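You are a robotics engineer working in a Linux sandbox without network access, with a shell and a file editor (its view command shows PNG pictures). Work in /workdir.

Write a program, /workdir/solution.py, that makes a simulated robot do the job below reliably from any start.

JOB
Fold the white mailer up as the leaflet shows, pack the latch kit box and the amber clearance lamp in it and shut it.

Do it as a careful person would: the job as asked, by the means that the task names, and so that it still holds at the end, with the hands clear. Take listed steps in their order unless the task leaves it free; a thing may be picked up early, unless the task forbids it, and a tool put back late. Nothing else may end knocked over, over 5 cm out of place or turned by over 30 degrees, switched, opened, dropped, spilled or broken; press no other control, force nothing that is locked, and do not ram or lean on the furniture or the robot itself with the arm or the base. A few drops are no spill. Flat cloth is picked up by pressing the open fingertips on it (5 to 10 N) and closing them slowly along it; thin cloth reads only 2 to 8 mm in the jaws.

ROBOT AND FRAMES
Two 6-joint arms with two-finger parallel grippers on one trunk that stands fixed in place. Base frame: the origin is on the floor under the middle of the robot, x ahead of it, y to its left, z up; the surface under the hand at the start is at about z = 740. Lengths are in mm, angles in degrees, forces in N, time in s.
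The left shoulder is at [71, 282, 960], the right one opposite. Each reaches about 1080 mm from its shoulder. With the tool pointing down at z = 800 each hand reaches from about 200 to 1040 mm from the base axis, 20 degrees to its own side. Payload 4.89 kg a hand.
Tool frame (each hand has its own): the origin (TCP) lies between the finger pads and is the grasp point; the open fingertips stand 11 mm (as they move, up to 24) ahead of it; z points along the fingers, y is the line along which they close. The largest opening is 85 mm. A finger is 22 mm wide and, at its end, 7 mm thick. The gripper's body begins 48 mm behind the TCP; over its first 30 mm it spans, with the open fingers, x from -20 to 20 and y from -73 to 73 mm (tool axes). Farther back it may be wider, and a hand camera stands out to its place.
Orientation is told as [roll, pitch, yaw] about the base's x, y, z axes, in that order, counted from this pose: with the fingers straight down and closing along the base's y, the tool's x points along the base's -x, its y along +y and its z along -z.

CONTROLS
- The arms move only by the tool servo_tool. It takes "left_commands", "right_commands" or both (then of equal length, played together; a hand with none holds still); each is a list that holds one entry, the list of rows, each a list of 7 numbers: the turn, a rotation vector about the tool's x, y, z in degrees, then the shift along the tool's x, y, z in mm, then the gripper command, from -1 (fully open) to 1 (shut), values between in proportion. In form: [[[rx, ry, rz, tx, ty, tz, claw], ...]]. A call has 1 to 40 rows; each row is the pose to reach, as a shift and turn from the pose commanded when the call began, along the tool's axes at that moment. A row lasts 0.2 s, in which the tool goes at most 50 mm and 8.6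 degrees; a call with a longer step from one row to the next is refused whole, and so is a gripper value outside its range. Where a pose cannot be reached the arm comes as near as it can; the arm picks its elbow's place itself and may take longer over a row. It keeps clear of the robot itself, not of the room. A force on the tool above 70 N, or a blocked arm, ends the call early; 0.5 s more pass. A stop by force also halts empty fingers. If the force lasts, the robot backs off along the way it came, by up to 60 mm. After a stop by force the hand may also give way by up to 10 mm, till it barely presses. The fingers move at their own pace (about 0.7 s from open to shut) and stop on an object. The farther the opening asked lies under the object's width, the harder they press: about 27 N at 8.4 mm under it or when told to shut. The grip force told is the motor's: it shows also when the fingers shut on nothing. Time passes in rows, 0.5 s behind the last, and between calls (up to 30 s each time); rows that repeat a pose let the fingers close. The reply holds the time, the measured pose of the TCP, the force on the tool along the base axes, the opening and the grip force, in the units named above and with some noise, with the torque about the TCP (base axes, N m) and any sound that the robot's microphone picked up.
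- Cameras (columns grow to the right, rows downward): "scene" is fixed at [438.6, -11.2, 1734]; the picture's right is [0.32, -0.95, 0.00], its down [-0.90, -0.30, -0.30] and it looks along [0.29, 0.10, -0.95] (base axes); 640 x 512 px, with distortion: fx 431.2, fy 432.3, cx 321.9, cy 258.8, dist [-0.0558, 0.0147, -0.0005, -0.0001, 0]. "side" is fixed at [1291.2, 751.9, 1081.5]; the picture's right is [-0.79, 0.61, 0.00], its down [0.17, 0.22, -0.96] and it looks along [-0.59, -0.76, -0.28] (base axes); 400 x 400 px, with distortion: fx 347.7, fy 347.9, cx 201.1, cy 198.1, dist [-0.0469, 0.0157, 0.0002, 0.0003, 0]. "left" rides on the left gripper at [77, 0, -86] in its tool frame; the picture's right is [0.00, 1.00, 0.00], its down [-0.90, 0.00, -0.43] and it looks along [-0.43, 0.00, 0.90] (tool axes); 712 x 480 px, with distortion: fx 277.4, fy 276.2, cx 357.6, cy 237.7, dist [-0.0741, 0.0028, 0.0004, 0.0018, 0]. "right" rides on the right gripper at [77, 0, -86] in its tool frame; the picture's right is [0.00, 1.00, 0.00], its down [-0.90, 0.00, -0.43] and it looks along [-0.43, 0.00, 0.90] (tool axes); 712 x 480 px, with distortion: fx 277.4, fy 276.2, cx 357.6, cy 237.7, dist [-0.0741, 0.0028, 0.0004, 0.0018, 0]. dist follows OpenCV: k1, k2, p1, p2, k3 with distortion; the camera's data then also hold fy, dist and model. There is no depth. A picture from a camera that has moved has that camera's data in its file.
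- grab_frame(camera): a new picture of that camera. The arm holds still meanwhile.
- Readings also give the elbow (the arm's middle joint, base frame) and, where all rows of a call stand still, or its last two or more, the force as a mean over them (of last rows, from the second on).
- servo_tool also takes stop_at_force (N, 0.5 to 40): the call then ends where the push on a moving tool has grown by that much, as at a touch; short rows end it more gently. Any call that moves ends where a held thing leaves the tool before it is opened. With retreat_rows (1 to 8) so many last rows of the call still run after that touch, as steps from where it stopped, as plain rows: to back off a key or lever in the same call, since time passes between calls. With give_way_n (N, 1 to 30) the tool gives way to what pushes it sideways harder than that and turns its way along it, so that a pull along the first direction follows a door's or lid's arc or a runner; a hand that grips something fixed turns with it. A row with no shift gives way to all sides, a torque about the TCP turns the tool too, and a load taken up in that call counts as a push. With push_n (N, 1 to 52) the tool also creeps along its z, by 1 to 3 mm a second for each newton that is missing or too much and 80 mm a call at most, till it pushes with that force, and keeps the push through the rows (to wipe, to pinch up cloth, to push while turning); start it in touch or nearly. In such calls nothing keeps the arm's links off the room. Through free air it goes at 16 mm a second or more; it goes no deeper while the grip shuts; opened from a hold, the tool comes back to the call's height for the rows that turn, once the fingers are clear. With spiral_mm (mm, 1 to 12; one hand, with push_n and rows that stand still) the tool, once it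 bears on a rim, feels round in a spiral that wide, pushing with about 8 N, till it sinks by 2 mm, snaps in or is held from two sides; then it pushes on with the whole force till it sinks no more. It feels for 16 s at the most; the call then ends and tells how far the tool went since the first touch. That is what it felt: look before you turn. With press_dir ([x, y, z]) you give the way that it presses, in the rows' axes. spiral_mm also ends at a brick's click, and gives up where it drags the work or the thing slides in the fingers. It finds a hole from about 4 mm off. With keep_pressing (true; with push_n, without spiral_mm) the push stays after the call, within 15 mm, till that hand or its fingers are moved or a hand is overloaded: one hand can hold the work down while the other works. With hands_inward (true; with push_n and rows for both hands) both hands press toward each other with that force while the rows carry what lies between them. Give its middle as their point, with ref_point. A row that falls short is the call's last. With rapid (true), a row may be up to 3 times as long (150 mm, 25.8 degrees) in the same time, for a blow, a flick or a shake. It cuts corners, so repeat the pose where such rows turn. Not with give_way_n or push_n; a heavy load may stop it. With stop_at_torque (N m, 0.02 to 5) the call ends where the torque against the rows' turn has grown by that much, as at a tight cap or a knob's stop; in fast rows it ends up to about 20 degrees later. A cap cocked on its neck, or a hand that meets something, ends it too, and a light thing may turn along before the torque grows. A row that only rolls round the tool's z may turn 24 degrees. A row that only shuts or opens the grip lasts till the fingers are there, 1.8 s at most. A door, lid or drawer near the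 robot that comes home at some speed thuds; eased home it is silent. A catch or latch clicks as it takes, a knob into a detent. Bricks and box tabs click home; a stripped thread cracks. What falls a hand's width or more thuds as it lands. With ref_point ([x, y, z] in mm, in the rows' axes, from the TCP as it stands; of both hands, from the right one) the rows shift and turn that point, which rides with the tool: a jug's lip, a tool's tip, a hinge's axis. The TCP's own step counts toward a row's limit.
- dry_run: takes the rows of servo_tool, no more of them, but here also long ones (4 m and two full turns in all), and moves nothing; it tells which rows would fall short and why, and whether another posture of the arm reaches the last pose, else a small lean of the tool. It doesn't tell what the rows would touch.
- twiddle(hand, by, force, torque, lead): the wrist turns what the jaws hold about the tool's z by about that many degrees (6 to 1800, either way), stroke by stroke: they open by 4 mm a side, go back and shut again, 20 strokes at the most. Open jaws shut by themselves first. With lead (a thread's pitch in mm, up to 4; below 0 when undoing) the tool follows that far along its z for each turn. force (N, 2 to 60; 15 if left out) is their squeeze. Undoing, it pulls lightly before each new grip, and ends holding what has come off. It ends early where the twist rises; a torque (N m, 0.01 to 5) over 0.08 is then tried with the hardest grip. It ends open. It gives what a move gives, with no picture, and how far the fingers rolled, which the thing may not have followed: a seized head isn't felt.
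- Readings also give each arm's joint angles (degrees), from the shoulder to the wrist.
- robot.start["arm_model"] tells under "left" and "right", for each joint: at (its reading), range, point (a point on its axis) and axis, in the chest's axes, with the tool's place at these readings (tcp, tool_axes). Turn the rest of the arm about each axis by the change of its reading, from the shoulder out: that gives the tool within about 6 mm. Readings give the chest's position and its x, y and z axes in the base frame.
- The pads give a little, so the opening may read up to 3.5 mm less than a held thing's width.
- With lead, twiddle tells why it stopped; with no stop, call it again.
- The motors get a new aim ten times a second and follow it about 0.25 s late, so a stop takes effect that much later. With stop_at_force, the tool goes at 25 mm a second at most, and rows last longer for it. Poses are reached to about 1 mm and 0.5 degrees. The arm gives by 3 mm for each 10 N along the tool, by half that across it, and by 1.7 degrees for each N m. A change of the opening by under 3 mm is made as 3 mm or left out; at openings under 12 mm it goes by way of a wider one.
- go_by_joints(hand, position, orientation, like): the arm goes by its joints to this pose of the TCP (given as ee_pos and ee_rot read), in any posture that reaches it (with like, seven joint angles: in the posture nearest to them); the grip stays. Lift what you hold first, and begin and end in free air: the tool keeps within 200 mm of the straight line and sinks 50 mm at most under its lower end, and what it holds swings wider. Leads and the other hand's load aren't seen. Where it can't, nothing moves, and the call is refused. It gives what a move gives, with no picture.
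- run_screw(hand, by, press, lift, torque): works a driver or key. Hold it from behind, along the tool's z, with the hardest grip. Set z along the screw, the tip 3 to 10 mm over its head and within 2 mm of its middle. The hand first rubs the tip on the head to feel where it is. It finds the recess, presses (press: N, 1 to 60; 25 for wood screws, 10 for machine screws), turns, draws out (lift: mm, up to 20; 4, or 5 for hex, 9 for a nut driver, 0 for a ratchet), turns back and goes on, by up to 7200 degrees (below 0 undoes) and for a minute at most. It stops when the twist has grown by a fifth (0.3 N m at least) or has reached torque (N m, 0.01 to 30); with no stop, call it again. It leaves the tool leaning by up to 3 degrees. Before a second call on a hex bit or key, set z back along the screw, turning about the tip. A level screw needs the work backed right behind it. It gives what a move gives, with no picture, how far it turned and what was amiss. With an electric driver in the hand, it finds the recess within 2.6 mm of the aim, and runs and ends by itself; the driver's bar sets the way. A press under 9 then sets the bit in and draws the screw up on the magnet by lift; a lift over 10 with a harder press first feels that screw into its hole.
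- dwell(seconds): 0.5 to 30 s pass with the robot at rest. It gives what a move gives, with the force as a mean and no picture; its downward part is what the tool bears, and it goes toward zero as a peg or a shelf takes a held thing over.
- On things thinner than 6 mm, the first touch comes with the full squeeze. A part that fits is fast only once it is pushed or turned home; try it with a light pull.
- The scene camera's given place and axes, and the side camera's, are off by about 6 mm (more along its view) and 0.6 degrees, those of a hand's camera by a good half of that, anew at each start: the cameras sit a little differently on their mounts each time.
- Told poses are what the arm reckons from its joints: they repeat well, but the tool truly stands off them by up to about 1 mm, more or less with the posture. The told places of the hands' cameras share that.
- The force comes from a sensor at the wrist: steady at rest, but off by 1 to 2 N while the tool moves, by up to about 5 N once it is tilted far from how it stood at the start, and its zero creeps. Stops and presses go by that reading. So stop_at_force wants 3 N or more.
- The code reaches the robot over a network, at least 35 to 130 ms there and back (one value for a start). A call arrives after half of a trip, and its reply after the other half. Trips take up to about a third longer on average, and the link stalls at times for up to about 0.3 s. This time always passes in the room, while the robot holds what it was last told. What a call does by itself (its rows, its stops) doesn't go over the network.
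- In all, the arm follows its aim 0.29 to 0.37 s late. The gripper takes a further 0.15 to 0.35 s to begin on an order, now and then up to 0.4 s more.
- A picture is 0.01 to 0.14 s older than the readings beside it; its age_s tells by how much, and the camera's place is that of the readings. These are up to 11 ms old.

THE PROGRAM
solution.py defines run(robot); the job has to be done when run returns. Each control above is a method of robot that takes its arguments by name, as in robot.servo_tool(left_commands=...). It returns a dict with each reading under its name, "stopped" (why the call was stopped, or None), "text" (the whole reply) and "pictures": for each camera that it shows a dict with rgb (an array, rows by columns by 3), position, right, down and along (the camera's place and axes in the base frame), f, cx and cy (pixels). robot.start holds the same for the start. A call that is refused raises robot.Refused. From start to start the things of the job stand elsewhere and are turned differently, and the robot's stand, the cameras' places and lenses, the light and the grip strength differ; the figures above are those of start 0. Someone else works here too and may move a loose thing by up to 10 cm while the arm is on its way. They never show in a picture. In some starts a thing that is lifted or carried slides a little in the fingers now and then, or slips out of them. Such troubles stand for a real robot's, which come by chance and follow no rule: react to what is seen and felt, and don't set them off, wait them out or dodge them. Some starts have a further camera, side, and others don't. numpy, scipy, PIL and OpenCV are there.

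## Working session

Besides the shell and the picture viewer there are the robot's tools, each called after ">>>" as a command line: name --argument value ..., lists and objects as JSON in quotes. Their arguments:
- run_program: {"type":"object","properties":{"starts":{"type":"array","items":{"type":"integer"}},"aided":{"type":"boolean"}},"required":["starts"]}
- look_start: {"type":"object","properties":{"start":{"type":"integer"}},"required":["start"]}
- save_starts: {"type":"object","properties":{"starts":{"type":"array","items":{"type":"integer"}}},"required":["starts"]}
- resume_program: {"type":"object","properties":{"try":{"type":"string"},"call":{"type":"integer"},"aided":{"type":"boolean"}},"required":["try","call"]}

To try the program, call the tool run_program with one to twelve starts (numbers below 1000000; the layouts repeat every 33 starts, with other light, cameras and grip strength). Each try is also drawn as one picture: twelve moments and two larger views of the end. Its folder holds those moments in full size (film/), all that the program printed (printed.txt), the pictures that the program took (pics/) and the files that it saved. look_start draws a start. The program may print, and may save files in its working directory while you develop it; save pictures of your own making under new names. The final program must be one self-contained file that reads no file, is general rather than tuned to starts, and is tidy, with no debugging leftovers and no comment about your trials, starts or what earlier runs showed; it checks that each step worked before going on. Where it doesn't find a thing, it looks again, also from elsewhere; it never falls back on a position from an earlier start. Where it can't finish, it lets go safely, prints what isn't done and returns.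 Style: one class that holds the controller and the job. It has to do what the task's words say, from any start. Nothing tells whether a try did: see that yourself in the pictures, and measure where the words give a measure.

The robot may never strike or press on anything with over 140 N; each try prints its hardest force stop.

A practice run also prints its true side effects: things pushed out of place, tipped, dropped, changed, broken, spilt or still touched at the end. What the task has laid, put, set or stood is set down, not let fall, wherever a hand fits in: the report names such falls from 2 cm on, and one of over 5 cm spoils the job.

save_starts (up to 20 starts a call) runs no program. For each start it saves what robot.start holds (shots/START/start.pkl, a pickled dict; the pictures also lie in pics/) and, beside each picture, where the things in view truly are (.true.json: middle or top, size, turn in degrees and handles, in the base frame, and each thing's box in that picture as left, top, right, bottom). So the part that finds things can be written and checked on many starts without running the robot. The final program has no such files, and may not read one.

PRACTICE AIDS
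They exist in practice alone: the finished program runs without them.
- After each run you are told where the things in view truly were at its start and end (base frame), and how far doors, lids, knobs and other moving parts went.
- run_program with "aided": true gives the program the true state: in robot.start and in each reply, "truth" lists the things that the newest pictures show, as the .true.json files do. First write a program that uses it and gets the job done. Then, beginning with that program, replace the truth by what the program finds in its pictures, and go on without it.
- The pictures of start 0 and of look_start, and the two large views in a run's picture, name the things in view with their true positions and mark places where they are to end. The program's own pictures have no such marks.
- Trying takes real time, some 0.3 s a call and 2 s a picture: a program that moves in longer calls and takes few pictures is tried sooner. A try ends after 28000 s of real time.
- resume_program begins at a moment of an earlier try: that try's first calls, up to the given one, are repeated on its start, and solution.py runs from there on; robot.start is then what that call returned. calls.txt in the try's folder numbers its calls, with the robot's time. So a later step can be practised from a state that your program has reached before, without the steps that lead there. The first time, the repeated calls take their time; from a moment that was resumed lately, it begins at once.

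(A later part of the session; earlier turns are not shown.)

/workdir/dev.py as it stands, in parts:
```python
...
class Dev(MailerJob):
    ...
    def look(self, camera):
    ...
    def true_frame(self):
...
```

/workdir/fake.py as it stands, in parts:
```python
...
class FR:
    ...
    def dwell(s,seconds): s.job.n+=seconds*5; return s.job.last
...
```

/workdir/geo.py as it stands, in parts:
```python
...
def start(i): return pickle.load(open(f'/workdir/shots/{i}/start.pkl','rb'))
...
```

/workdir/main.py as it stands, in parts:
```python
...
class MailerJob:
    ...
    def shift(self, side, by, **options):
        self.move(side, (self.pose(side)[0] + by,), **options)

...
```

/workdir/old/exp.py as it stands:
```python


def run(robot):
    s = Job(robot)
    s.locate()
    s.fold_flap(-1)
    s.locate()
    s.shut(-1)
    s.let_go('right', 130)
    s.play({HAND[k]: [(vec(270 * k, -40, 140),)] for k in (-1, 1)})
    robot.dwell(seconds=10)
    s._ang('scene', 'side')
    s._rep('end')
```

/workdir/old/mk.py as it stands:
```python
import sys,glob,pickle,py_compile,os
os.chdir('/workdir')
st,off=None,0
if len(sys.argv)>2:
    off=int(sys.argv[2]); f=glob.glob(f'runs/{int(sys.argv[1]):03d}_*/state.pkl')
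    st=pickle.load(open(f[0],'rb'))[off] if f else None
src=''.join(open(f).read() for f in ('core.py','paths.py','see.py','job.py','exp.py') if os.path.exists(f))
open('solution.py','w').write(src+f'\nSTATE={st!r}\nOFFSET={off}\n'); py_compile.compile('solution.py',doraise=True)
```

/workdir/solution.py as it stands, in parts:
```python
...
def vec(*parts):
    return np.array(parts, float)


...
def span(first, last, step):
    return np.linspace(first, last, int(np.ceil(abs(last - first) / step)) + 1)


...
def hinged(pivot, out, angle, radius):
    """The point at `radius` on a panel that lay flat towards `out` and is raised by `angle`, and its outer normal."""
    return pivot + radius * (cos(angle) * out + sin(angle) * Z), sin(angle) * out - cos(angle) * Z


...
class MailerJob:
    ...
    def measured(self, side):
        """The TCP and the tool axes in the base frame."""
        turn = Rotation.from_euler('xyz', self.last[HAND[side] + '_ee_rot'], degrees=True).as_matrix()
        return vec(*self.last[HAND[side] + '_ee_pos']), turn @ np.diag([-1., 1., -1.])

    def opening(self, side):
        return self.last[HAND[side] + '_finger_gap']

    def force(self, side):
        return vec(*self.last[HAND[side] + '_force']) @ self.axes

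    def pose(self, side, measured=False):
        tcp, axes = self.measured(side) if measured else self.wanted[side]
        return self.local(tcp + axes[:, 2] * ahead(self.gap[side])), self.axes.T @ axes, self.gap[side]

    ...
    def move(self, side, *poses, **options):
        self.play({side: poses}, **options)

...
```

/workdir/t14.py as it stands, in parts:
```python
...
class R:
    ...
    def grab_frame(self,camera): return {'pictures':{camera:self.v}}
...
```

View /workdir/v/a.png

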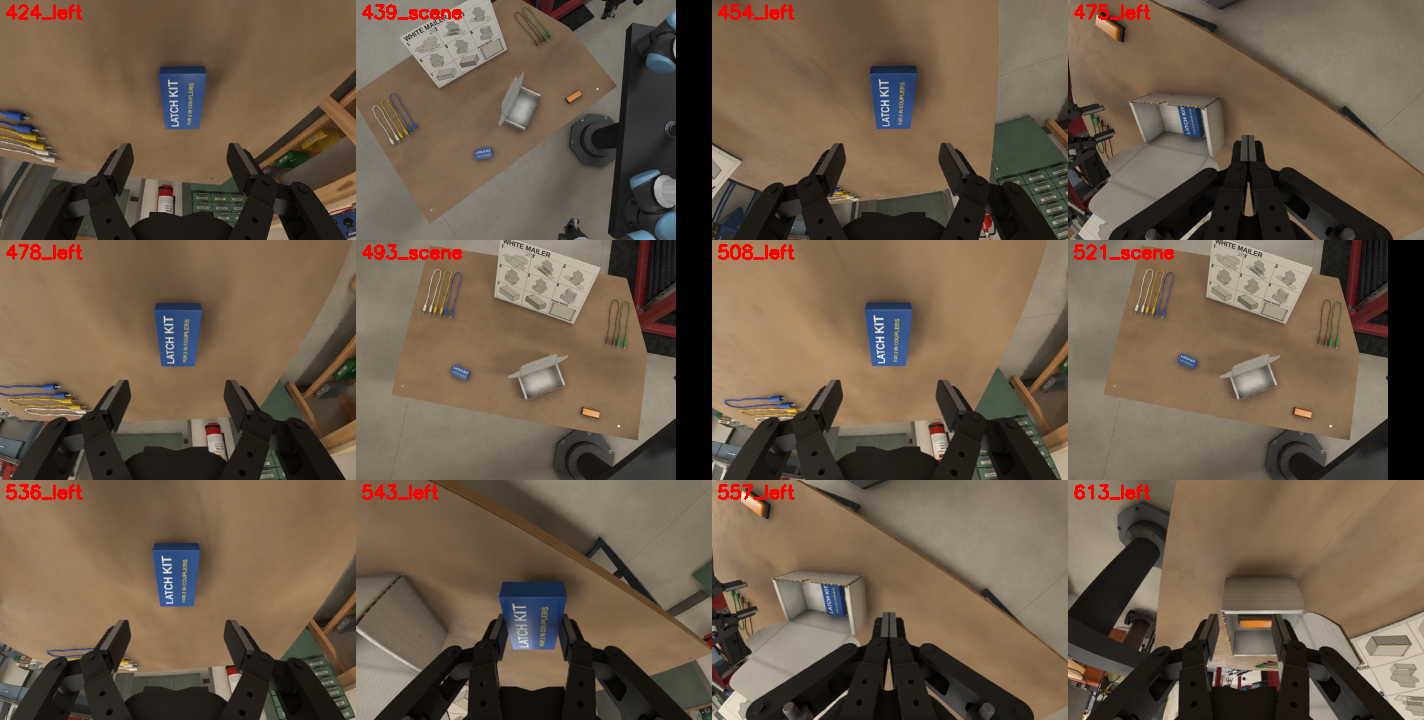

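```bash
cd /workdir && awk 'NR>=60 && NR<=260 {printf "%s:%s:%s ", $1,$2,substr($4,1,1)}' runs/112_start7209/calls.txt; echo; ls runs/112_start7209/film; cat x_arc.py; grep -l "passed its limit" runs/*/printed.txt runs/*/dev.txt 2>/dev/null
```

```text
60:98.4:s 61:102.0:s 62:102.1:g 63:103.8:s 64:103.9:g 65:107.8:s 66:107.9:g 67:108.1:g 68:112.3:s 69:112.4:g 70:112.5:g 71:116.5:s 72:116.6:g 73:116.7:g 74:122.6:s 75:122.9:g 76:123.1:g 77:123.2:g 78:124.5:s 79:126.0:s 80:127.3:s 81:128.9:s 82:130.9:s 83:132.4:s 84:133.7:s 85:135.1:s 86:135.2:g 87:135.3:g 88:135.4:g 89:139.1:s 90:140.9:s 91:142.2:s 92:143.8:s 93:145.1:s 94:146.1:s 95:147.4:s 96:149.4:s 97:150.7:s 98:152.1:s 99:153.4:s 100:154.8:s 101:156.1:s 102:157.5:s 103:164.0:s 104:167.0:s 105:170.5:s 106:171.9:s 107:174.0:s 108:175.4:s 109:176.9:s 110:178.4:s 111:180.2:s 112:181.7:s 113:183.1:s 114:184.4:s 115:189.8:s 116:189.9:g 117:190.2:g 118:190.3:g 119:196.0:s 120:204.7:s 121:206.5:s 122:215.1:d 123:222.6:s 124:228.2:s 125:228.3:g 126:228.4:g 127:228.6:g 128:235.6:s 129:240.5:s 130:240.7:g 131:240.8:g 132:240.9:g 133:242.2:s 134:243.8:s 135:245.2:s 136:246.7:s 137:248.6:s 138:250.4:s 139:251.9:s 140:252.0:g 141:252.2:g 142:252.3:g 143:256.9:s 144:258.8:s 145:260.6:s 146:261.9:s 147:263.4:s 148:264.8:s 149:265.7:s 150:267.1:s 151:269.0:s 152:270.5:s 153:272.1:s 154:273.7:s 155:275.0:s 156:276.5:s 157:277.8:s 158:279.8:s 159:281.6:s 160:281.7:d 161:285.1:s 162:292.4:s 163:292.6:d 164:295.9:s 165:300.5:s 166:301.9:s 167:302.0:g 168:305.0:s 169:310.0:s 170:310.1:g 171:310.2:g 172:310.3:g 173:311.6:s 174:313.2:s 175:314.5:s 176:316.1:s 177:318.0:s 178:319.8:s 179:321.3:s 180:321.4:g 181:321.6:g 182:321.7:g 183:325.1:s 184:327.2:s 185:329.0:s 186:330.3:s 187:331.9:s 188:333.4:s 189:334.7:s 190:335.7:s 191:337.0:s 192:339.0:s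 193:340.3:s 194:341.7:s 195:343.0:s 196:344.4:s 197:345.9:s 198:347.3:s 199:348.6:s 200:350.0:s 201:351.3:s 202:353.3:s 203:355.0:s 204:355.1:d 205:359.4:s 206:366.7:s 207:366.8:d 208:370.0:s 209:374.6:s 210:376.0:s 211:376.1:g 212:379.0:s 213:384.0:s 214:384.1:g 215:384.3:g 216:384.4:g 217:385.7:s 218:387.3:s 219:388.6:s 220:390.1:s 221:392.1:s 222:393.8:s 223:395.4:s 224:395.5:g 225:395.6:g 226:395.8:g 227:400.1:s 228:402.1:s 229:403.8:s 230:405.2:s 231:406.7:s 232:407.7:s 233:409.0:s 234:411.0:s 235:412.5:s 236:414.0:s 237:415.6:s 238:416.9:s 239:418.3:s 240:419.6:s 241:420.9:s 242:424.5:s 243:430.2:s 244:430.4:g 245:430.5:g 246:430.6:g 247:436.7:s 248:441.1:s 249:441.2:g 250:441.3:g 251:441.4:g 252:442.7:s 253:444.2:s 254:445.6:s 255:447.1:s 256:449.1:s 257:450.8:s 258:452.4:s 259:452.5:g 260:452.6:g 
00_0s.png
01_123s.png
02_280s.png
03_507s.png
04_654s.png
05_814s.png
06_906s.png
07_965s.png
08_1030s.png
09_1121s.png
10_1206s.png
11_1282s.png


_move = Dev.move
def move(self, side, *poses, **k):
    if len(poses) > 8 and side == 1:
        for p in poses:
            _move(self, side, p, hold=1)
            self.T = {}; self.look('scene')
            tip, F = self.pose(1, True)[0], self.force(1)
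            a = self.T.get('front wall', {}).get('now', np.nan)
            print(f'   a {a:.1f} tip {tip} cmd {self.pose(1)[0]} F {F} rad {-F[1]*cos(a)+F[2]*sin(a):.1f} tan {-F[1]*sin(a)-F[2]*cos(a):.1f} over {1.4+63.5*sin(a)-tip[2]:.1f} L {self.pose(-1, True)[0]} {self.force(-1)}')
    else: _move(self, side, *poses, **k)
Dev.move = move
runs/017_start0/printed.txt
runs/027_start0/printed.txt
runs/032_start0/printed.txt
runs/048_start16/printed.txt
runs/061_start11/printed.txt
runs/061_start12/printed.txt
runs/061_start9/printed.txt
runs/069_start1127/printed.txt
runs/073_start2162/printed.txt
runs/080_start5227/printed.txt
runs/095_start5089/printed.txt
runs/104_start6129/printed.txt
runs/105_start6302/printed.txt
runs/106_start6302/printed.txt
runs/112_start7209/printed.txt
runs/048_start16/dev.txt
runs/061_start11/dev.txt
runs/061_start12/dev.txt
runs/061_start9/dev.txt
runs/069_start1127/dev.txt
runs/080_start5227/dev.txt
runs/095_start5089/dev.txt
runs/104_start6129/dev.txt
runs/105_start6302/dev.txt
runs/106_start6302/dev.txt
```

View /workdir/runs/112_start7209/film.png

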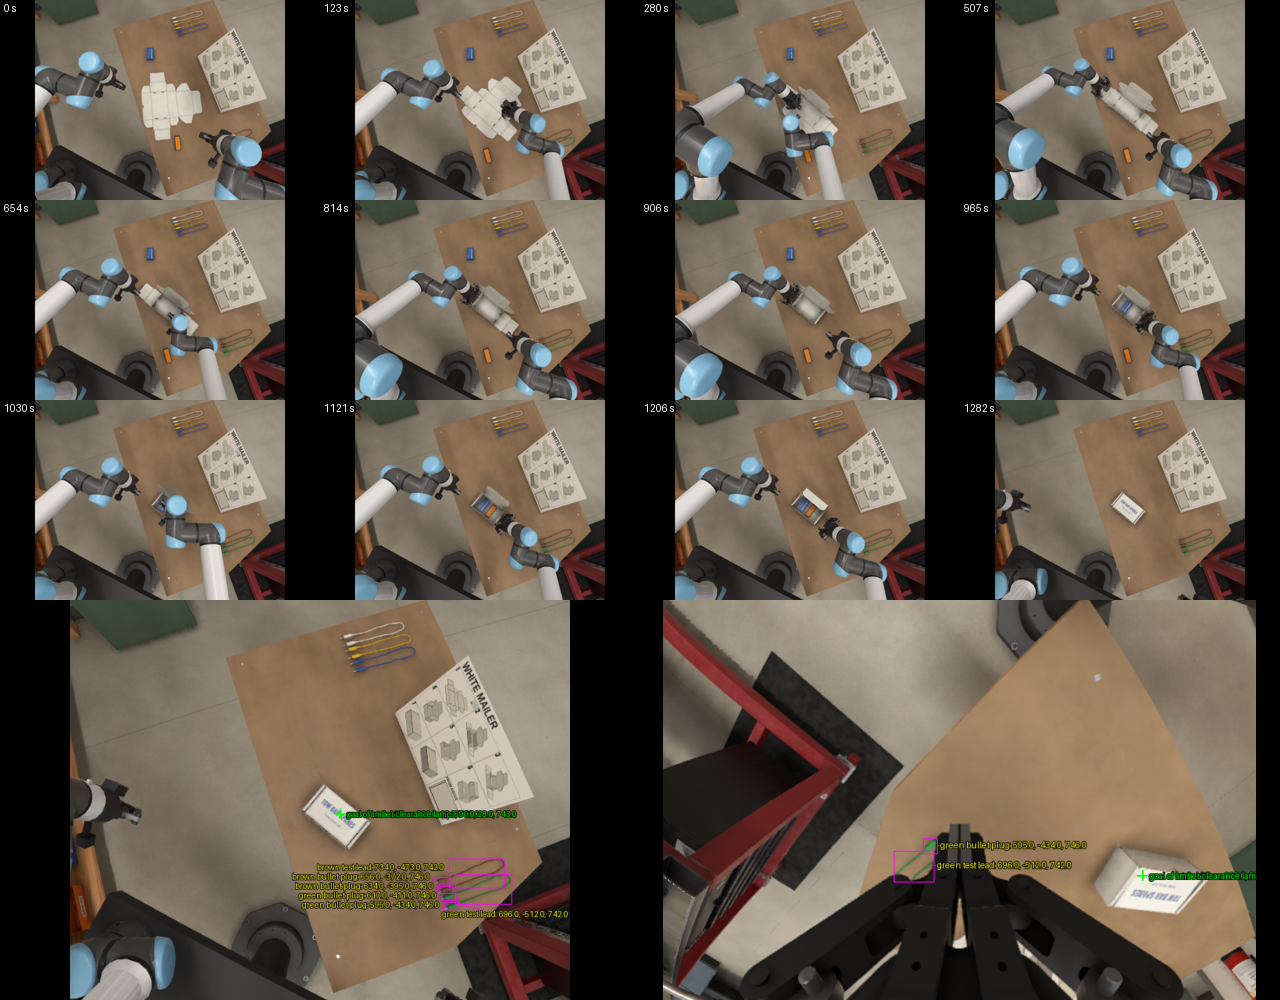

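```bash
cd /workdir && sed -n 120,200p dev.py; cat > x_rep.py <<'E'


def run(robot):
    import sys
    s = Dev(robot)
    tcp, axes = s.measured(1)
    s.yaw = np.degrees(np.arctan2(axes[1, 0], axes[0, 0])); s.gap = {-1: 0., 1: 0.}
    s.origin = vec(0, 0, 740)
    s.look('scene'); t = s.true_frame(); s.origin = vec(t[0], t[1], 740)
    def show(tag):
        s.T = {}; s.look('scene')
        a = s.T.get('front wall', {}).get('now', np.nan)
        print(tag, f'a {a:.1f} R {s.pose(1, True)[0]} F {s.force(1)} L {s.pose(-1, True)[0]} F {s.force(-1)} T {s.last["left_ft_torque"]} g {s.opening(-1)} fl {s.T.get("white mailer", {}).get("centre")}')
    show('start')
    out, radius, rest, angle = -Y, 63, 0, 56
    pivot = s.pose(1)[0] - 1.5 * Z - out * LACK / 3 - hinged(0, out, rest, radius)[0]
    angles = np.r_[np.degrees(vec(2, 4, 7) / radius), span(np.degrees(11 / radius), angle - rest, 400 / radius)]
    poses = [(hinged(pivot - 0.03 * a * out, out, rest + a, radius)[0],) for a in angles]
    for part in PARTS_:
        try:
            s.move(1, *poses[part], hold=HOLD)
        except RuntimeError as e:
            print(s.last['text'][:900]); show('stop'); break
        show(f'{angles[part][-1]:.0f}')
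E
cat > rep.sh <<'E'
python3 mk.py x=x_rep.py && printf "$1\n" >> solution.py
E
sh rep.sh 'LACK=1;HOLD=2;PARTS_=[slice(None)]'; tail -3 solution.py; cat dl.sh
```

```text
        print('   seen', thing, seen and (seen[0][:2], round(np.degrees(np.arctan2(seen[1][1], seen[1][0])) % 180, 1)),
              'true', t and (self.local(vec(*t['centre'])), round((t['yaw'] - self.yaw) % 180, 1), t.get('tilt')))

    def _reply(self):
        stop = self.last['stopped']
        if stop and 'as was asked' not in stop: print('   !!', stop)
        for l in self.last['text'].split('\n'):
            if 'heard' in l or 'reach' in l: print('   **', l)

    def _trouble(self):
        print('   at', ' < '.join(f'{f.name}:{f.lineno}' for f in traceback.extract_tb(__import__('sys').exc_info()[2])[::-1]))
        self._log('trouble', 1)

    def _probe(self, side, pose, tag):
        if VERBOSE:
            self.work(side, pose, hold=1); self._log(f'probe {tag:.0f}', 1)

    def _now(self, *a, **k): pass


def run(robot):
    global CAMS
    CAMS = list(robot.start['pictures']) if not OFFSET else ['side']
    import sys, io
    real = sys.stdout; sys.stdout = open('dev.txt', 'w', buffering=1)
    try: Dev(robot).run()
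    finally:
        sys.stdout = real
        L = open('dev.txt').read().splitlines()
        print('\n'.join(l[:110] for l in L if l.startswith(('Trouble', '  FAILED', 'Not done', 'The mailer')))[:500])
VERBOSE=False
TRIES=9
LACK=1;HOLD=2;PARTS_=[slice(None)]
grep -v "   search\|   at \|held thing left\|   held\|   fit" $(ls -d runs/$1*)/dev.txt | sed -E 's/np.float64|array//g; s/ +/ /g; s/amber clearance //; s/latch //' | cut -c1-150
```

>>> resume_program --try "112_start7209" --call 157 --aided true

```text
start 7209: the program ran to its end; ended at 282 s after 4 calls; force stops 0; side effects: ml box is still touched; ml box front is still touched; picture: runs/113_start7209/film.png
truly, at the start (base frame, mm): white mailer middle [687.0, 87.0, 741.0], turned -149.0 degrees; latch kit box middle [980.0, 306.0, 749.0], turned -155.0 degrees; white mailer inside top [689.0, 83.0, 743.0], turned -149.0 degrees; amber clearance lamp middle [518.0, -124.0, 749.0], turned -149.0 degrees; white mailer left front ear middle [740.0, 218.0, 741.0], turned to -0.0 degrees (shut 90.0, open 0.0); white mailer front wall middle [642.0, 160.0, 741.0], turned to 0.0 degrees (shut 90.0, open 0.0); white mailer right lid wing middle [685.0, -113.0, 741.0], turned to 0.0 degrees (shut 90.0, open 0.0); white mailer left outer wall middle [793.0, 152.0, 741.0], turned to -0.0 degrees (shut 90.0, open 0.0); white mailer left wall top middle [823.0, 170.0, 741.0], turned to 0.0 degrees (shut 90.0, open 0.0); brown bullet plug middle [656.0, -372.0, 746.0], turned 45.0 degrees; white mailer left inner wall middle [852.0, 188.0, 741.0], turned to 0.0 degrees (shut 90.0, open 0.0); white mailer right back ear middle [633.0, -44.0, 741.0], turned to 0.0 degrees (shut 90.0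, open 0.0); white mailer right front ear middle [546.0, 99.0, 741.0], turned to -0.0 degrees (shut 90.0, open 0.0); brown bullet plug middle [634.0, -395.0, 746.0], turned 45.0 degrees; green bullet plug middle [617.0, -411.0, 746.0], turned 45.0 degrees; green bullet plug middle [595.0, -434.0, 746.0], turned 45.0 degrees
truly, at the end (base frame, mm): white mailer middle [667.0, 20.0, 741.0], turned -106.0 degrees; latch kit box middle [980.0, 306.0, 749.0], turned -155.0 degrees; white mailer inside top [671.0, 19.0, 743.0], turned -106.0 degrees; amber clearance lamp middle [419.0, -100.0, 749.0], turned -138.0 degrees; white mailer front wall middle [599.0, 40.0, 768.0], turned to 57.0 degrees (shut 90.0, open 0.0); white mailer left outer wall middle [701.0, 141.0, 742.0], turned to 0.1 degrees (shut 90.0, open 0.0); white mailer left front ear middle [630.0, 149.0, 767.0], turned to 0.1 degrees (shut 90.0, open 0.0); white mailer left back ear middle [759.0, 111.0, 771.0], turned to -23.1 degrees (shut 90.0, open 0.0); white mailer back wall middle [720.0, 6.0, 773.0], turned to 89.2 degrees (shut 90.0, open 0.0); white mailer left wall top middle [710.0, 174.0, 742.0], turned to 0.1 degrees (shut 90.0, open 0.0); white mailer left lid wing middle [755.0, 105.0, 857.0], turned to 0.1 degrees (shut 90.0, open 0.0); white mailer left inner wall middle [720.0, 207.0, 742.0], turned to 0.0 degrees (shut 90.0, open 0.0); white mailer lid middle [727.0, 4.0, 857.0], turned to -6.8 degrees (shut 90.0, open 0.0); white mailer right front ear middle [569.0, -70.0, 767.0], turned to 0.1 degrees (shut 90.0, open 0.0); white mailer right outer wall middle [633.0, -100.0, 742.0], turned to 0.4 degrees (shut 90.0, open 0.0); white mailer right back ear middle [698.0, -105.0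, 771.0], turned to -23.1 degrees (shut 90.0, open 0.0)
truly, parts that move: white mailer left front ear turns from 90 (shut) to 0 (open) degrees: -0 at the start, -0 to 0.1 on the way, 0.1 at the end; white mailer front wall turns from 90 (shut) to 0 (open) degrees: 0 at the start, 0 to 57 on the way, 57 at the end; white mailer right lid wing turns from 90 (shut) to 0 (open) degrees: 0 at the start, -0.2 to 1.5 on the way, 1.5 at the end; white mailer left outer wall turns from 90 (shut) to 0 (open) degrees: -0 at the start, -0 to 1.9 on the way, 0.1 at the end; white mailer left wall top turns from 90 (shut) to 0 (open) degrees: 0 at the start, 0 to 0.1 on the way, 0.1 at the end; white mailer left inner wall turns from 90 (shut) to 0 (open) degrees: 0 at the start, 0 to 0.1 on the way, 0 at the end; white mailer right back ear turns from 90 (shut) to 0 (open) degrees: 0 at the start, -48.3 to 0.3 on the way, -23.1 at the end; white mailer right front ear turns from 90 (shut) to 0 (open) degrees: -0 at the start, -0 to 0.1 on the way, 0.1 at the end
start a 0.1 R [ -23.4 -121.8   -0. ] F [-0.9 -8.4  1.2] L [-46.1 -15.7  10.2] F [ 1.4 -5.5 35.7] T [0.07, -0.02, 0.15] g 0.0 fl [666.0, 21.0, 741.0]
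56 a 57.0 R [-22.9 -91.8  52.7] F [ 1.1 -8.3  5.4] L [-46.  -14.7  10.2] F [ 0.8 -2.8 34.6] T [0.02, -0.11, 0.17] g 0.0 fl [667.0, 20.0, 741.0]
```

```bash
cd /workdir && sh rep.sh 'LACK=4.5;HOLD=2;PARTS_=[slice(None)]'
```

```text
(no output)
```

>>> resume_program --try "112_start7209" --call 157 --aided true

```text
start 7209: the program ran to its end; ended at 282 s after 4 calls; force stops 0; side effects: ml box is still touched; ml box front is still touched; picture: runs/114_start7209/film.png
truly, at the start (base frame, mm): white mailer middle [687.0, 87.0, 741.0], turned -149.0 degrees; latch kit box middle [980.0, 306.0, 749.0], turned -155.0 degrees; white mailer inside top [689.0, 83.0, 743.0], turned -149.0 degrees; amber clearance lamp middle [518.0, -124.0, 749.0], turned -149.0 degrees; white mailer left front ear middle [740.0, 218.0, 741.0], turned to -0.0 degrees (shut 90.0, open 0.0); white mailer front wall middle [642.0, 160.0, 741.0], turned to 0.0 degrees (shut 90.0, open 0.0); white mailer right lid wing middle [685.0, -113.0, 741.0], turned to 0.0 degrees (shut 90.0, open 0.0); white mailer left outer wall middle [793.0, 152.0, 741.0], turned to -0.0 degrees (shut 90.0, open 0.0); white mailer left wall top middle [823.0, 170.0, 741.0], turned to 0.0 degrees (shut 90.0, open 0.0); brown bullet plug middle [656.0, -372.0, 746.0], turned 45.0 degrees; white mailer left inner wall middle [852.0, 188.0, 741.0], turned to 0.0 degrees (shut 90.0, open 0.0); white mailer right back ear middle [633.0, -44.0, 741.0], turned to 0.0 degrees (shut 90.0, open 0.0); white mailer right front ear middle [546.0, 99.0, 741.0], turned to -0.0 degrees (shut 90.0, open 0.0); brown bullet plug middle [634.0, -395.0, 746.0], turned 45.0 degrees; green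 bullet plug middle [617.0, -411.0, 746.0], turned 45.0 degrees; green bullet plug middle [595.0, -434.0, 746.0], turned 45.0 degrees
truly, at the end (base frame, mm): white mailer middle [668.0, 20.0, 741.0], turned -106.0 degrees; latch kit box middle [980.0, 306.0, 749.0], turned -155.0 degrees; white mailer inside top [672.0, 19.0, 743.0], turned -106.0 degrees; amber clearance lamp middle [419.0, -100.0, 749.0], turned -138.0 degrees; white mailer front wall middle [600.0, 39.0, 768.0], turned to 57.3 degrees (shut 90.0, open 0.0); white mailer left outer wall middle [701.0, 141.0, 742.0], turned to 0.1 degrees (shut 90.0, open 0.0); white mailer left front ear middle [631.0, 149.0, 767.0], turned to 0.1 degrees (shut 90.0, open 0.0); white mailer left back ear middle [759.0, 111.0, 771.0], turned to -23.1 degrees (shut 90.0, open 0.0); white mailer back wall middle [720.0, 6.0, 773.0], turned to 89.3 degrees (shut 90.0, open 0.0); white mailer left wall top middle [711.0, 174.0, 742.0], turned to 0.1 degrees (shut 90.0, open 0.0); white mailer left lid wing middle [755.0, 105.0, 857.0], turned to 0.1 degrees (shut 90.0, open 0.0); white mailer left inner wall middle [720.0, 207.0, 742.0], turned to 0.0 degrees (shut 90.0, open 0.0); white mailer lid middle [727.0, 4.0, 857.0], turned to -6.7 degrees (shut 90.0, open 0.0); white mailer right front ear middle [570.0, -70.0, 767.0], turned to 0.1 degrees (shut 90.0, open 0.0); white mailer right outer wall middle [634.0, -100.0, 742.0], turned to 0.4 degrees (shut 90.0, open 0.0); white mailer right back ear middle [699.0, -105.0, 771.0], turned to -23.1 degrees (shut 90.0, open 0.0)
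truly, parts that move: white mailer left front ear turns from 90 (shut) to 0 (open) degrees: -0 at the start, -0 to 0.1 on the way, 0.1 at the end; white mailer front wall turns from 90 (shut) to 0 (open) degrees: 0 at the start, 0 to 57.3 on the way, 57.3 at the end; white mailer right lid wing turns from 90 (shut) to 0 (open) degrees: 0 at the start, 0 to 0 on the way, 0 at the end; white mailer left outer wall turns from 90 (shut) to 0 (open) degrees: -0 at the start, -0 to 0.2 on the way, 0.1 at the end; white mailer left wall top turns from 90 (shut) to 0 (open) degrees: 0 at the start, 0 to 0.1 on the way, 0.1 at the end; white mailer left inner wall turns from 90 (shut) to 0 (open) degrees: 0 at the start, 0 to 0 on the way, 0 at the end; white mailer right back ear turns from 90 (shut) to 0 (open) degrees: 0 at the start, -23.1 to 0 on the way, -23.1 at the end; white mailer right front ear turns from 90 (shut) to 0 (open) degrees: -0 at the start, -0 to 0.1 on the way, 0.1 at the end
start a 0.1 R [ -23.4 -121.8   -0. ] F [-0.9 -8.4  1.2] L [-46.1 -15.7  10.2] F [ 1.4 -5.5 35.7] T [0.07, -0.02, 0.15] g 0.0 fl [666.0, 21.0, 741.0]
56 a 57.3 R [-23.  -90.6  53. ] F [ 2.  -9.   6.2] L [-46.  -14.3  10.2] F [ 1.  -1.3 34. ] T [0.02, -0.12, 0.17] g 0.0 fl [668.0, 20.0, 741.0]
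```

```bash
cd /workdir && cat > solution.py <<'E'
def run(robot):
    print(robot.start['text'][:1500])
    for c in ('left', 'right', 'scene'):
        robot.grab_frame(camera=c)
E
```

```text
(no output)
```

>>> resume_program --try "112_start7209" --call 158 --aided true

```text
start 7209: the program ran to its end; ended at 280 s after 3 calls; force stops 1, the hardest at 70 N; side effects: ml box is still touched; picture: runs/115_start7209/film.png
truly, at the start (base frame, mm): white mailer middle [687.0, 87.0, 741.0], turned -149.0 degrees; latch kit box middle [980.0, 306.0, 749.0], turned -155.0 degrees; white mailer inside top [689.0, 83.0, 743.0], turned -149.0 degrees; amber clearance lamp middle [518.0, -124.0, 749.0], turned -149.0 degrees; white mailer left front ear middle [740.0, 218.0, 741.0], turned to -0.0 degrees (shut 90.0, open 0.0); white mailer front wall middle [642.0, 160.0, 741.0], turned to 0.0 degrees (shut 90.0, open 0.0); white mailer right lid wing middle [685.0, -113.0, 741.0], turned to 0.0 degrees (shut 90.0, open 0.0); white mailer left outer wall middle [793.0, 152.0, 741.0], turned to -0.0 degrees (shut 90.0, open 0.0); white mailer left wall top middle [823.0, 170.0, 741.0], turned to 0.0 degrees (shut 90.0, open 0.0); brown bullet plug middle [656.0, -372.0, 746.0], turned 45.0 degrees; white mailer left inner wall middle [852.0, 188.0, 741.0], turned to 0.0 degrees (shut 90.0, open 0.0); white mailer right back ear middle [633.0, -44.0, 741.0], turned to 0.0 degrees (shut 90.0, open 0.0); white mailer right front ear middle [546.0, 99.0, 741.0], turned to -0.0 degrees (shut 90.0, open 0.0); brown bullet plug middle [634.0, -395.0, 746.0], turned 45.0 degrees; green bullet plug middle [617.0, -411.0, 746.0], turned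 45.0 degrees; green bullet plug middle [595.0, -434.0, 746.0], turned 45.0 degrees
truly, at the end (base frame, mm): white mailer middle [669.0, 20.0, 741.0], turned -106.0 degrees; latch kit box middle [980.0, 306.0, 749.0], turned -155.0 degrees; white mailer inside top [673.0, 19.0, 743.0], turned -106.0 degrees; amber clearance lamp middle [419.0, -100.0, 749.0], turned -138.0 degrees; white mailer front wall middle [587.0, 43.0, 742.0], turned to 0.0 degrees (shut 90.0, open 0.0); white mailer left outer wall middle [703.0, 140.0, 742.0], turned to 0.3 degrees (shut 90.0, open 0.0); white mailer left front ear middle [619.0, 152.0, 742.0], turned to 0.1 degrees (shut 90.0, open 0.0); white mailer left back ear middle [761.0, 110.0, 771.0], turned to -23.1 degrees (shut 90.0, open 0.0); white mailer back wall middle [722.0, 5.0, 773.0], turned to 88.3 degrees (shut 90.0, open 0.0); white mailer left wall top middle [712.0, 174.0, 742.0], turned to 0.1 degrees (shut 90.0, open 0.0); white mailer left lid wing middle [759.0, 104.0, 857.0], turned to 0.1 degrees (shut 90.0, open 0.0); white mailer left inner wall middle [721.0, 207.0, 742.0], turned to 0.0 degrees (shut 90.0, open 0.0); white mailer lid middle [731.0, 3.0, 856.0], turned to -6.9 degrees (shut 90.0, open 0.0); white mailer right front ear middle [558.0, -67.0, 742.0], turned to 0.2 degrees (shut 90.0, open 0.0); white mailer right outer wall middle [636.0, -101.0, 742.0], turned to 0.2 degrees (shut 90.0, open 0.0); white mailer right back ear middle [701.0, -105.0, 771.0], turned to -23.1 degrees (shut 90.0, open 0.0)
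truly, parts that move: white mailer left front ear turns from 90 (shut) to 0 (open) degrees: -0 at the start, -0 to 0.1 on the way, 0.1 at the end; white mailer front wall turns from 90 (shut) to 0 (open) degrees: 0 at the start, 0 to 0.1 on the way, 0 at the end; white mailer right lid wing turns from 90 (shut) to 0 (open) degrees: 0 at the start, 0 to 0 on the way, 0 at the end; white mailer left outer wall turns from 90 (shut) to 0 (open) degrees: -0 at the start, -0 to 0.3 on the way, 0.3 at the end; white mailer left wall top turns from 90 (shut) to 0 (open) degrees: 0 at the start, 0 to 0.1 on the way, 0.1 at the end; white mailer left inner wall turns from 90 (shut) to 0 (open) degrees: 0 at the start, 0 to 0 on the way, 0 at the end; white mailer right back ear turns from 90 (shut) to 0 (open) degrees: 0 at the start, -23.1 to 0 on the way, -23.1 at the end; white mailer right front ear turns from 90 (shut) to 0 (open) degrees: -0 at the start, -0 to 0.2 on the way, 0.2 at the end
clock: 279.8
left_ee_pos: [670.4, 86.0, 767.5]
left_ee_rot: [-1.2, 46.1, 73.4]
left_force: [-1.7, 1.2, 5.9]
left_ft_torque: [0.32, -0.2, 0.16]
left_finger_gap: 0.0
left_grasp_force: 22.0
left_joint angles: [2.7, 46.5, 0.0, 92.6, 126.6, 45.2, 71.5]
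left_elbow: [366.9, 398.1, 1253.0]
right_ee_pos: [559.7, 74.4, 777.9]
right_ee_rot: [0.4, 0.1, 74.0]
right_force: [0.4, 1.1, 0.8]
right_ft_torque: [-0.18, 0.06, 0.02]
right_finger_gap: 0.0
right_grasp_force: 23.1
right_joint angles: [33.7, 43.0, 0.0, 86.7, 129.3, 89.8, -40.4]
right_elbow: [296.7, -253.9, 1271.1]
right joints allow a turn about the tool's z of: [210.0, -130.0]
chest position: [0.1, -0.3, 959.9]
chest axes: [[1.0, -0.0001, 0.0001], [0.0001, 1.0, 0.0001], [-0.0001, -0.0001, 1.0]]
stops so far: 1, the hardest at 70 N
stopped in row 7 (left hand): the force on the tool passed its limit at 70 N (the readings are from after the stop); the commanded pose is now the measured one
```

```bash
cd /workdir && f=$(grep -l " tan " runs/*/dev.txt | tail -1); echo $f; grep " tan \|pushed\|edge" $f | cut -c1-190 | head -32; for r in 048_start16 061_start11 061_start12 061_start9 069_start1127 104_start6129; do echo "## $r"; grep -B6 -A3 "passed its limit" runs/$r/dev.txt | sed -E 's/ +/ /g' | cut -c1-150 | grep -v "fit\|Trouble" | head -12; done
```

```text
runs/103_start5227/dev.txt
   edge -3.3 -0.0 0.0
   pushed l [-45.  -15.5  10.3] F[ 2.2 -3.3 30.1] g0.0 r [ -23.3 -120.7   -0. ] F[  1.5 -11.8   5.6] g0.0 
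   edge l [-45.3 -14.8  10.1] F[ 2.  -1.1 29.7] g0.0 r [ -22.8 -119.7    0.4] F[ 0.7 -9.3 -0.5] g0.0 
   a 0.4 tip [ -22.8 -119.5    0.5] cmd [ -23.  -115.4    1.7] F [  3.7 -10.9  -0.2] rad 10.9 tan 0.3 over 1.4 L [-45.3 -14.7  10.1] [ 1.8 -0.6 29.9]
   a 2.3 tip [ -22.6 -119.2    2.5] cmd [ -23.  -115.2    3.7] F [ 0.9 -9.6 -0.5] rad 9.6 tan 0.9 over 1.5 L [-45.3 -14.7  10.1] [ 2.  -0.3 30. ]
   a 4.8 tip [ -22.7 -119.     5.1] cmd [ -23.  -114.9    6.6] F [ 3.3 -9.9 -1.2] rad 9.7 tan 2.0 over 1.7 L [-45.3 -14.5  10.1] [ 1.7  1.1 29.6]
   a 8.1 tip [ -22.8 -118.3    8.8] cmd [ -23.  -114.2   10.6] F [  2.  -11.6  -1.3] rad 11.3 tan 2.9 over 1.6 L [-45.3 -14.5  10.1] [ 1.9  1.6 29.4]
   a 14.1 tip [ -22.7 -116.8   15.1] cmd [ -23.  -112.6   16.8] F [  1.2 -11.5  -2. ] rad 10.7 tan 4.7 over 1.8 L [-45.3 -14.4  10.1] [ 1.8  1.8 29.3]
   a 19.9 tip [ -22.7 -114.6   21.1] cmd [ -23.  -110.4   22.8] F [  0.6 -11.1  -1.3] rad 10.0 tan 5.0 over 2.0 L [-45.3 -14.3  10.1] [ 1.8  1.3 29.3]
   a 26.5 tip [ -22.7 -111.9   27.8] cmd [ -23.  -107.7   28.5] F [  2.8 -10.6   0.3] rad 9.6 tan 4.5 over 2.0 L [-45.3 -14.1  10.1] [ 1.5  1.8 29.3]
   a 32.8 tip [ -22.7 -108.4   33.8] cmd [ -23.  -104.3   34. ] F [  2.6 -10.7   1.6] rad 9.9 tan 4.4 over 2.0 L [-45.3 -14.   10.1] [ 1.6  1.8 29.2]
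   a 39.3 tip [ -22.7 -104.3   39.3] cmd [ -23.  -100.4   39.1] F [  2.7 -11.    2.7] rad 10.2 tan 4.9 over 2.4 L [-45.4 -14.   10.1] [ 1.7  2.2 29.4]
   a 45.7 tip [-22.9 -99.3  44.6] cmd [-23.  -96.1  43.8] F [  1.7 -10.3   4.5] rad 10.4 tan 4.3 over 2.3 L [-45.4 -14.   10.1] [ 1.8  2.3 29.1]
   a 52.2 tip [-22.9 -94.1  49.4] cmd [-23.  -91.2  48.1] F [ 2.5 -9.   3.9] rad 8.6 tan 4.7 over 2.2 L [-45.4 -13.9  10.1] [ 1.3  2.5 29.3]
   a 58.2 tip [-22.9 -88.7  53.4] cmd [-23.  -86.   51.9] F [ 1.9 -7.9  4.3] rad 7.8 tan 4.4 over 2.0 L [-45.4 -13.9  10.1] [ 1.4  2.4 29. ]
## 048_start16
 over l [ -0.1 -44. 6.6] F[-4. -3.4 21.5] g0.0 r [50.1 15.5 30.6] F[ 2.4 8.6 27. ] g0.0 
 scan back wall: 90.0 lead 227 true 90.4 
== bend the front wall #131 t=238
 held l [-45. -15.9 10.1] F[-0.1 -6.9 30.9] g0.0 
 edge -4.2 -0.0
 edge l [-45.7 -13.7 9.9] F[-0.2 -2.1 28.8] g0.0 r [ -23.4 -119.5 0.2] F[ 1.7 -10.2 -0.6] g0.0 
 !! stopped in row 8 (left hand): the force on the tool passed its limit at 70 N (the readings are from after the stop); the commanded pose is now the
 at play:235 < move:242 < break_crease:712 < break_front_wall:762 < safely:1102
 trouble l [-46.2 -11.9 10.7] F[-2.9 -1.9 1.9] g0.0 r [ -22.6 -114.3 18.5] F[-0.3 -0.2 -0.3] g0.0 
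 FAILED break_front_wall ()
## 061_start11
 FAILED roll_side (1,)
 under l [-97. -13.9 62.1] F[-1.1 -1.1 21.8] g53.6 r [206. -20.5 7. ] F[-0.8 -0.4 0.5] g0.0 
 over l [-97. -13.9 62.1] F[-1. -1.1 21.9] g53.6 r [119.9 -20.5 112.7] F[-0.4 -0.4 -0.2] g0.0 
 outer l [-97.4 -13.9 62. ] F[-2.4 -0.8 21.8] g53.6 r [ 98.4 -20.1 55.7] F[-0.1 -0.7 -1.2] g0.0 
 top l [-97. -13.9 62. ] F[-1.7 -0.6 21.2] g53.1 r [ 77.8 -20.6 68.2] F[0.7 0.1 0.2] g0.0 
 open l [-97. -13.9 62. ] F[-1.4 -0.6 21.4] g53.6 r [ 76.8 -20.5 70.3] F[ 0.9 -0.2 -0.2] g62.4 
 !! stopped in row 5 (right hand): the force on the tool passed its limit at 72 N (the readings are from after the stop); the commanded pose is now th
 at play:237 < move:244 < work:248 < roll_side:882 < safely:1159
 trouble l [-97.9 -14.2 63. ] F[-1.3 -1. 5.8] g50.9 r [ 87.4 -20.2 57.4] F[ 4.7 -4. 7.9] g32.8 
 FAILED roll_side (1,)
## 061_start12
 open l [-94.6 -14.1 60.5] F[-3.9 0.7 22. ] g55.2 r [ 76.7 -20.4 71.9] F[-0.2 0.9 -0.1] g62.3 
 down l [-94.8 -14.4 60.6] F[-5.3 2.7 19.2] g54.9 r [ 85.2 -19.3 56.6] F[15.9 -8.3 65.1] g34.4 
 shut l [-95.1 -14.3 60.6] F[-5.9 2.5 19.6] g54.9 r [ 92.2 -19.3 55.5] F[13.7 -6.3 50.9] g27.9 
 !! stopped in row 4 (right hand): the held thing left the tool; the commanded pose is now the measured one
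 !! stopped in row 6 (right hand): the held thing left the tool; the commanded pose is now the measured one
 !! stopped in row 6 (right hand): the held thing left the tool; the commanded pose is now the measured one
 !! stopped in row 6 (right hand): the force on the tool passed its limit at 70 N (the readings are from after the stop); the commanded pose is now th
 at play:237 < move:244 < work:248 < roll_side:886 < safely:1159
 trouble l [-97.9 -12.7 61.8] F[-0.5 -2.3 8.8] g52.7 r [ 92.8 -17.3 46.3] F[-0.3 0.3 0.2] g34.4 
 FAILED roll_side (1,)
## 061_start9
 scan right outer wall: 9.9 lead -98 true None RIwall=46/87 RWtop=55/93
 scan right outer wall: 9.9 lead -138 true None RIwall=46/87 RWtop=55/93
 FAILED roll_side (1,)
 under l [-98.4 -11.5 61.2] F[-1.2 -0.9 25.7] g52.4 r [205.1 -20. 7.4] F[ 2.5 -0.5 1.2] g0.0 
 over l [-98.3 -11.5 61.2] F[-1.4 -1.2 25.7] g52.4 r [120. -20.2 112.3] F[ 3.3 -0.7 1.1] g0.0 
 !! stopped in row 8 (left hand): the force on the tool passed its limit at 70 N (the readings are from after the stop); the commanded pose is now the
 at play:237 < move:244 < work:248 < raise_side:860 < roll_side:876 < safely:1159
 trouble l [-101. -11.3 62.9] F[-1.1 -2.2 5.9] g49.2 r [154.5 -20.1 8.7] F[ 2.5 -0.6 1.7] g0.0 
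 FAILED roll_side (1,)
## 069_start1127
 trouble r [ 266.8 -251.7 23.2] F[-0.5 -0.2 1.1] g58.4 
 FAILED pack ('amber clearance lamp',)
 ** right hand out of reach, approached as far as the arm can: row 1 (row 1: the arm would meet the robot's body; short by 38.0 mm and 0.0 degrees)
 at play:228 < move:246 < back_off:332 < safely:1203
 trouble r [ 267.9 -252.5 24.8] F[-0.5 0.3 0.9] g70.3 
 !! stopped in row 5 (right hand): the force on the tool passed its limit at 70 N (the readings are from after the stop); the commanded pose is now th
 at play:239 < both:253 < restore:340 < safely:1203
 trouble l [-334.6 -244.2 226.3] F[ 0.5 -2.1 0.1] g0.0 r [ 347.5 -118.7 0.5] F[ 0.1 -0.7 1. ] g0.0 
 FAILED pack ('amber clearance lamp',)
--
 trouble r [ 266.3 -250.5 3.3] F[-0.5 -0. 1.5] g35.9 
 FAILED pack ('amber clearance lamp',)
## 104_start6129
 scan back wall: 90.0 lead 223 true 91.4 Bwall=91.4/88 LBear=-27.9/-23 lid=-8.0/-5 RBear=-27.9/-23
== bend the front wall #126 t=224
 held l [-45.4 -16.2 10.2] F[-0.8 -7.8 30.5] g0.0 
 edge -2.8 0.2 0.0
 pushed l [-45.3 -15.5 10.1] F[-0. -3.8 29.1] g0.0 r [ -23.3 -121.2 -0. ] F[ 1.6 -11.1 8.8] g0.0 
 edge l [-45.4 -15.1 10.1] F[ 0.3 -3.6 29.1] g0.0 r [ -23.4 -120.8 0.2] F[ 0.1 -9.7 2.5] g0.0 
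 !! stopped in row 9 (left hand): the force on the tool passed its limit at 70 N (the readings are from after the stop); the commanded pose is now the
 at play:247 < move:254 < break_crease:761 < break_front_wall:812 < safely:1246
 trouble l [-46.3 -13.3 10.6] F[-1.6 -1.8 1.6] g0.0 r [ -22.8 -113.6 23.3] F[ 0.2 -0. 0.9] g0.0 
 FAILED break_front_wall ()
```

```bash
cd /workdir && cat > x_rep2.py <<'E'


def run(robot):
    s = Dev(robot)
    tcp, axes = s.measured(1)
    s.yaw = np.degrees(np.arctan2(axes[1, 0], axes[0, 0])); s.gap = {-1: 0., 1: 0.}
    s.origin = vec(0, 0, 740)
    s.look('scene'); t = s.true_frame(); s.origin = vec(t[0], t[1], 740)
    def show(tag):
        s.T = {}; s.look('scene')
        a = s.T.get('front wall', {}).get('now', np.nan)
        print(tag, f'a {a:.1f} R {s.pose(1, True)[0]} F {s.force(1)} L F {s.force(-1)}')
        return a
    home = s.pose(1)[0]
    rng = np.random.default_rng(SEED)
    for k in range(14):
        lack = rng.uniform(1, 5)
        pivot = home - 1.5 * Z + Y * lack / 3 - hinged(0, -Y, 0, 63)[0]
        angles = np.degrees(vec(2, 4, 7) / 63)
        poses = [(hinged(pivot + 0.03 * a * Y, -Y, a, 63)[0],) for a in angles]
        s.move(1, *poses, hold=2)
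        a = show(f'{k} {lack:.1f}')
        if a < 1.5:
            s.last = robot.dwell(seconds=2); show('  wait')
            s.shift(1, 3 * Z, hold=2); show('  up')
            s.shift(1, -3 * Z, hold=2)
        s.move(1, *poses[::-1], (home,), (home - 8 * Y,), (home - 8 * Y - 3 * Z,), (home - 4 * Y - 3 * Z,), (home - 2 * Y - 3 * Z,), (home - 3 * Z,), (home,), step=2, hold=int(rng.integers(2, 12)))
E
python3 mk.py x=x_rep2.py && echo "SEED=1" >> solution.py
```

```text
(no output)
```

>>> resume_program --try "112_start7209" --call 157 --aided true

```text
start 7209: the program ran to its end; ended at 385 s after 43 calls; force stops 0; side effects: ml box is still touched; ml box front is still touched; picture: runs/116_start7209/film.png
truly, at the start (base frame, mm): white mailer middle [687.0, 87.0, 741.0], turned -149.0 degrees; latch kit box middle [980.0, 306.0, 749.0], turned -155.0 degrees; white mailer inside top [689.0, 83.0, 743.0], turned -149.0 degrees; amber clearance lamp middle [518.0, -124.0, 749.0], turned -149.0 degrees; white mailer left front ear middle [740.0, 218.0, 741.0], turned to -0.0 degrees (shut 90.0, open 0.0); white mailer front wall middle [642.0, 160.0, 741.0], turned to 0.0 degrees (shut 90.0, open 0.0); white mailer right lid wing middle [685.0, -113.0, 741.0], turned to 0.0 degrees (shut 90.0, open 0.0); white mailer left outer wall middle [793.0, 152.0, 741.0], turned to -0.0 degrees (shut 90.0, open 0.0); white mailer left wall top middle [823.0, 170.0, 741.0], turned to 0.0 degrees (shut 90.0, open 0.0); brown bullet plug middle [656.0, -372.0, 746.0], turned 45.0 degrees; white mailer left inner wall middle [852.0, 188.0, 741.0], turned to 0.0 degrees (shut 90.0, open 0.0); white mailer right back ear middle [633.0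, -44.0, 741.0], turned to 0.0 degrees (shut 90.0, open 0.0); white mailer right front ear middle [546.0, 99.0, 741.0], turned to -0.0 degrees (shut 90.0, open 0.0); brown bullet plug middle [634.0, -395.0, 746.0], turned 45.0 degrees; green bullet plug middle [617.0, -411.0, 746.0], turned 45.0 degrees; green bullet plug middle [595.0, -434.0, 746.0], turned 45.0 degrees
truly, at the end (base frame, mm): white mailer middle [669.0, 20.0, 741.0], turned -105.0 degrees; latch kit box middle [980.0, 306.0, 749.0], turned -155.0 degrees; white mailer inside top [673.0, 19.0, 743.0], turned -105.0 degrees; amber clearance lamp middle [419.0, -100.0, 749.0], turned -138.0 degrees; white mailer front wall middle [587.0, 43.0, 742.0], turned to 1.3 degrees (shut 90.0, open 0.0); white mailer left outer wall middle [702.0, 141.0, 742.0], turned to 0.2 degrees (shut 90.0, open 0.0); white mailer left front ear middle [618.0, 152.0, 742.0], turned to 0.1 degrees (shut 90.0, open 0.0); white mailer left back ear middle [760.0, 111.0, 771.0], turned to -23.0 degrees (shut 90.0, open 0.0); white mailer back wall middle [721.0, 6.0, 773.0], turned to 89.2 degrees (shut 90.0, open 0.0); white mailer left wall top middle [711.0, 174.0, 742.0], turned to 0.1 degrees (shut 90.0, open 0.0); white mailer left lid wing middle [756.0, 105.0, 857.0], turned to 0.1 degrees (shut 90.0, open 0.0); white mailer left inner wall middle [720.0, 207.0, 742.0], turned to 0.0 degrees (shut 90.0, open 0.0); white mailer lid middle [728.0, 4.0, 856.0], turned to -6.9 degrees (shut 90.0, open 0.0); white mailer right front ear middle [558.0, -67.0, 742.0], turned to 0.1 degrees (shut 90.0, open 0.0); white mailer right outer wall middle [636.0, -100.0, 742.0], turned to 0.2 degrees (shut 90.0, open 0.0);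 white mailer right back ear middle [701.0, -105.0, 771.0], turned to -23.0 degrees (shut 90.0, open 0.0)
truly, parts that move: white mailer left front ear turns from 90 (shut) to 0 (open) degrees: -0 at the start, -0 to 0.1 on the way, 0.1 at the end; white mailer front wall turns from 90 (shut) to 0 (open) degrees: 0 at the start, 0 to 5.8 on the way, 1.3 at the end; white mailer right lid wing turns from 90 (shut) to 0 (open) degrees: 0 at the start, 0 to 0 on the way, 0 at the end; white mailer left outer wall turns from 90 (shut) to 0 (open) degrees: -0 at the start, -0 to 0.2 on the way, 0.2 at the end; white mailer left wall top turns from 90 (shut) to 0 (open) degrees: 0 at the start, 0 to 0.1 on the way, 0.1 at the end; white mailer left inner wall turns from 90 (shut) to 0 (open) degrees: 0 at the start, 0 to 0 on the way, 0 at the end; white mailer right back ear turns from 90 (shut) to 0 (open) degrees: 0 at the start, -23.1 to 0 on the way, -23 at the end; white mailer right front ear turns from 90 (shut) to 0 (open) degrees: -0 at the start, -0 to 0.1 on the way, 0.1 at the end
0 3.0 a 4.3 R [ -23.  -120.6    4.8] F [  1.4 -10.9  -1.3] L F [ 1.2 -3.7 35.2]
1 1.6 a 4.2 R [ -23.6 -120.7    4.5] F [-0.  -7.6 -1.3] L F [ 1.2 -2.8 35. ]
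2 4.8 a 4.5 R [ -23.5 -119.9    4.6] F [-1.2 -9.2 -0.8] L F [ 1.3 -1.9 34.8]
3 2.7 a 4.9 R [ -24.  -119.8    4.9] F [-1.  -6.5 -1.9] L F [ 1.6 -1.2 34.8]
4 4.3 a 5.0 R [ -23.6 -119.6    4.8] F [-1.3 -9.2 -1.2] L F [ 1.5 -0.3 34.5]
5 3.2 a 5.2 R [ -23.8 -119.6    4.8] F [-1.8 -6.7 -1.2] L F [ 1.7 -0.  34.4]
6 1.1 a 5.4 R [ -23.8 -119.7    4.9] F [-2.4 -6.6 -1.1] L F [ 1.4  0.1 34.5]
7 3.2 a 5.3 R [ -23.6 -119.5    4.7] F [-2.  -7.  -0.9] L F [ 1.4  0.4 34.2]
8 2.3 a 5.6 R [ -23.6 -119.4    4.8] F [-2.3 -6.1 -0.9] L F [ 1.6  0.5 34.3]
9 2.2 a 5.8 R [ -23.9 -119.3    4.9] F [-2.3 -6.1 -1.1] L F [ 1.2  0.8 34.2]
10 2.8 a 5.6 R [ -23.6 -119.3    4.9] F [-1.8 -6.3 -1.1] L F [ 1.4  0.9 34.2]
11 2.6 a 5.6 R [ -23.6 -119.2    4.5] F [-1.7 -6.2 -1.5] L F [ 1.5  0.9 34. ]
12 1.8 a 5.7 R [ -23.7 -119.4    5. ] F [-2.1 -5.5 -1. ] L F [ 1.4  1.  34.1]
13 4.0 a 5.5 R [ -23.7 -119.     4.8] F [-2.2 -7.  -1.2] L F [ 1.6  1.1 34.2]
```

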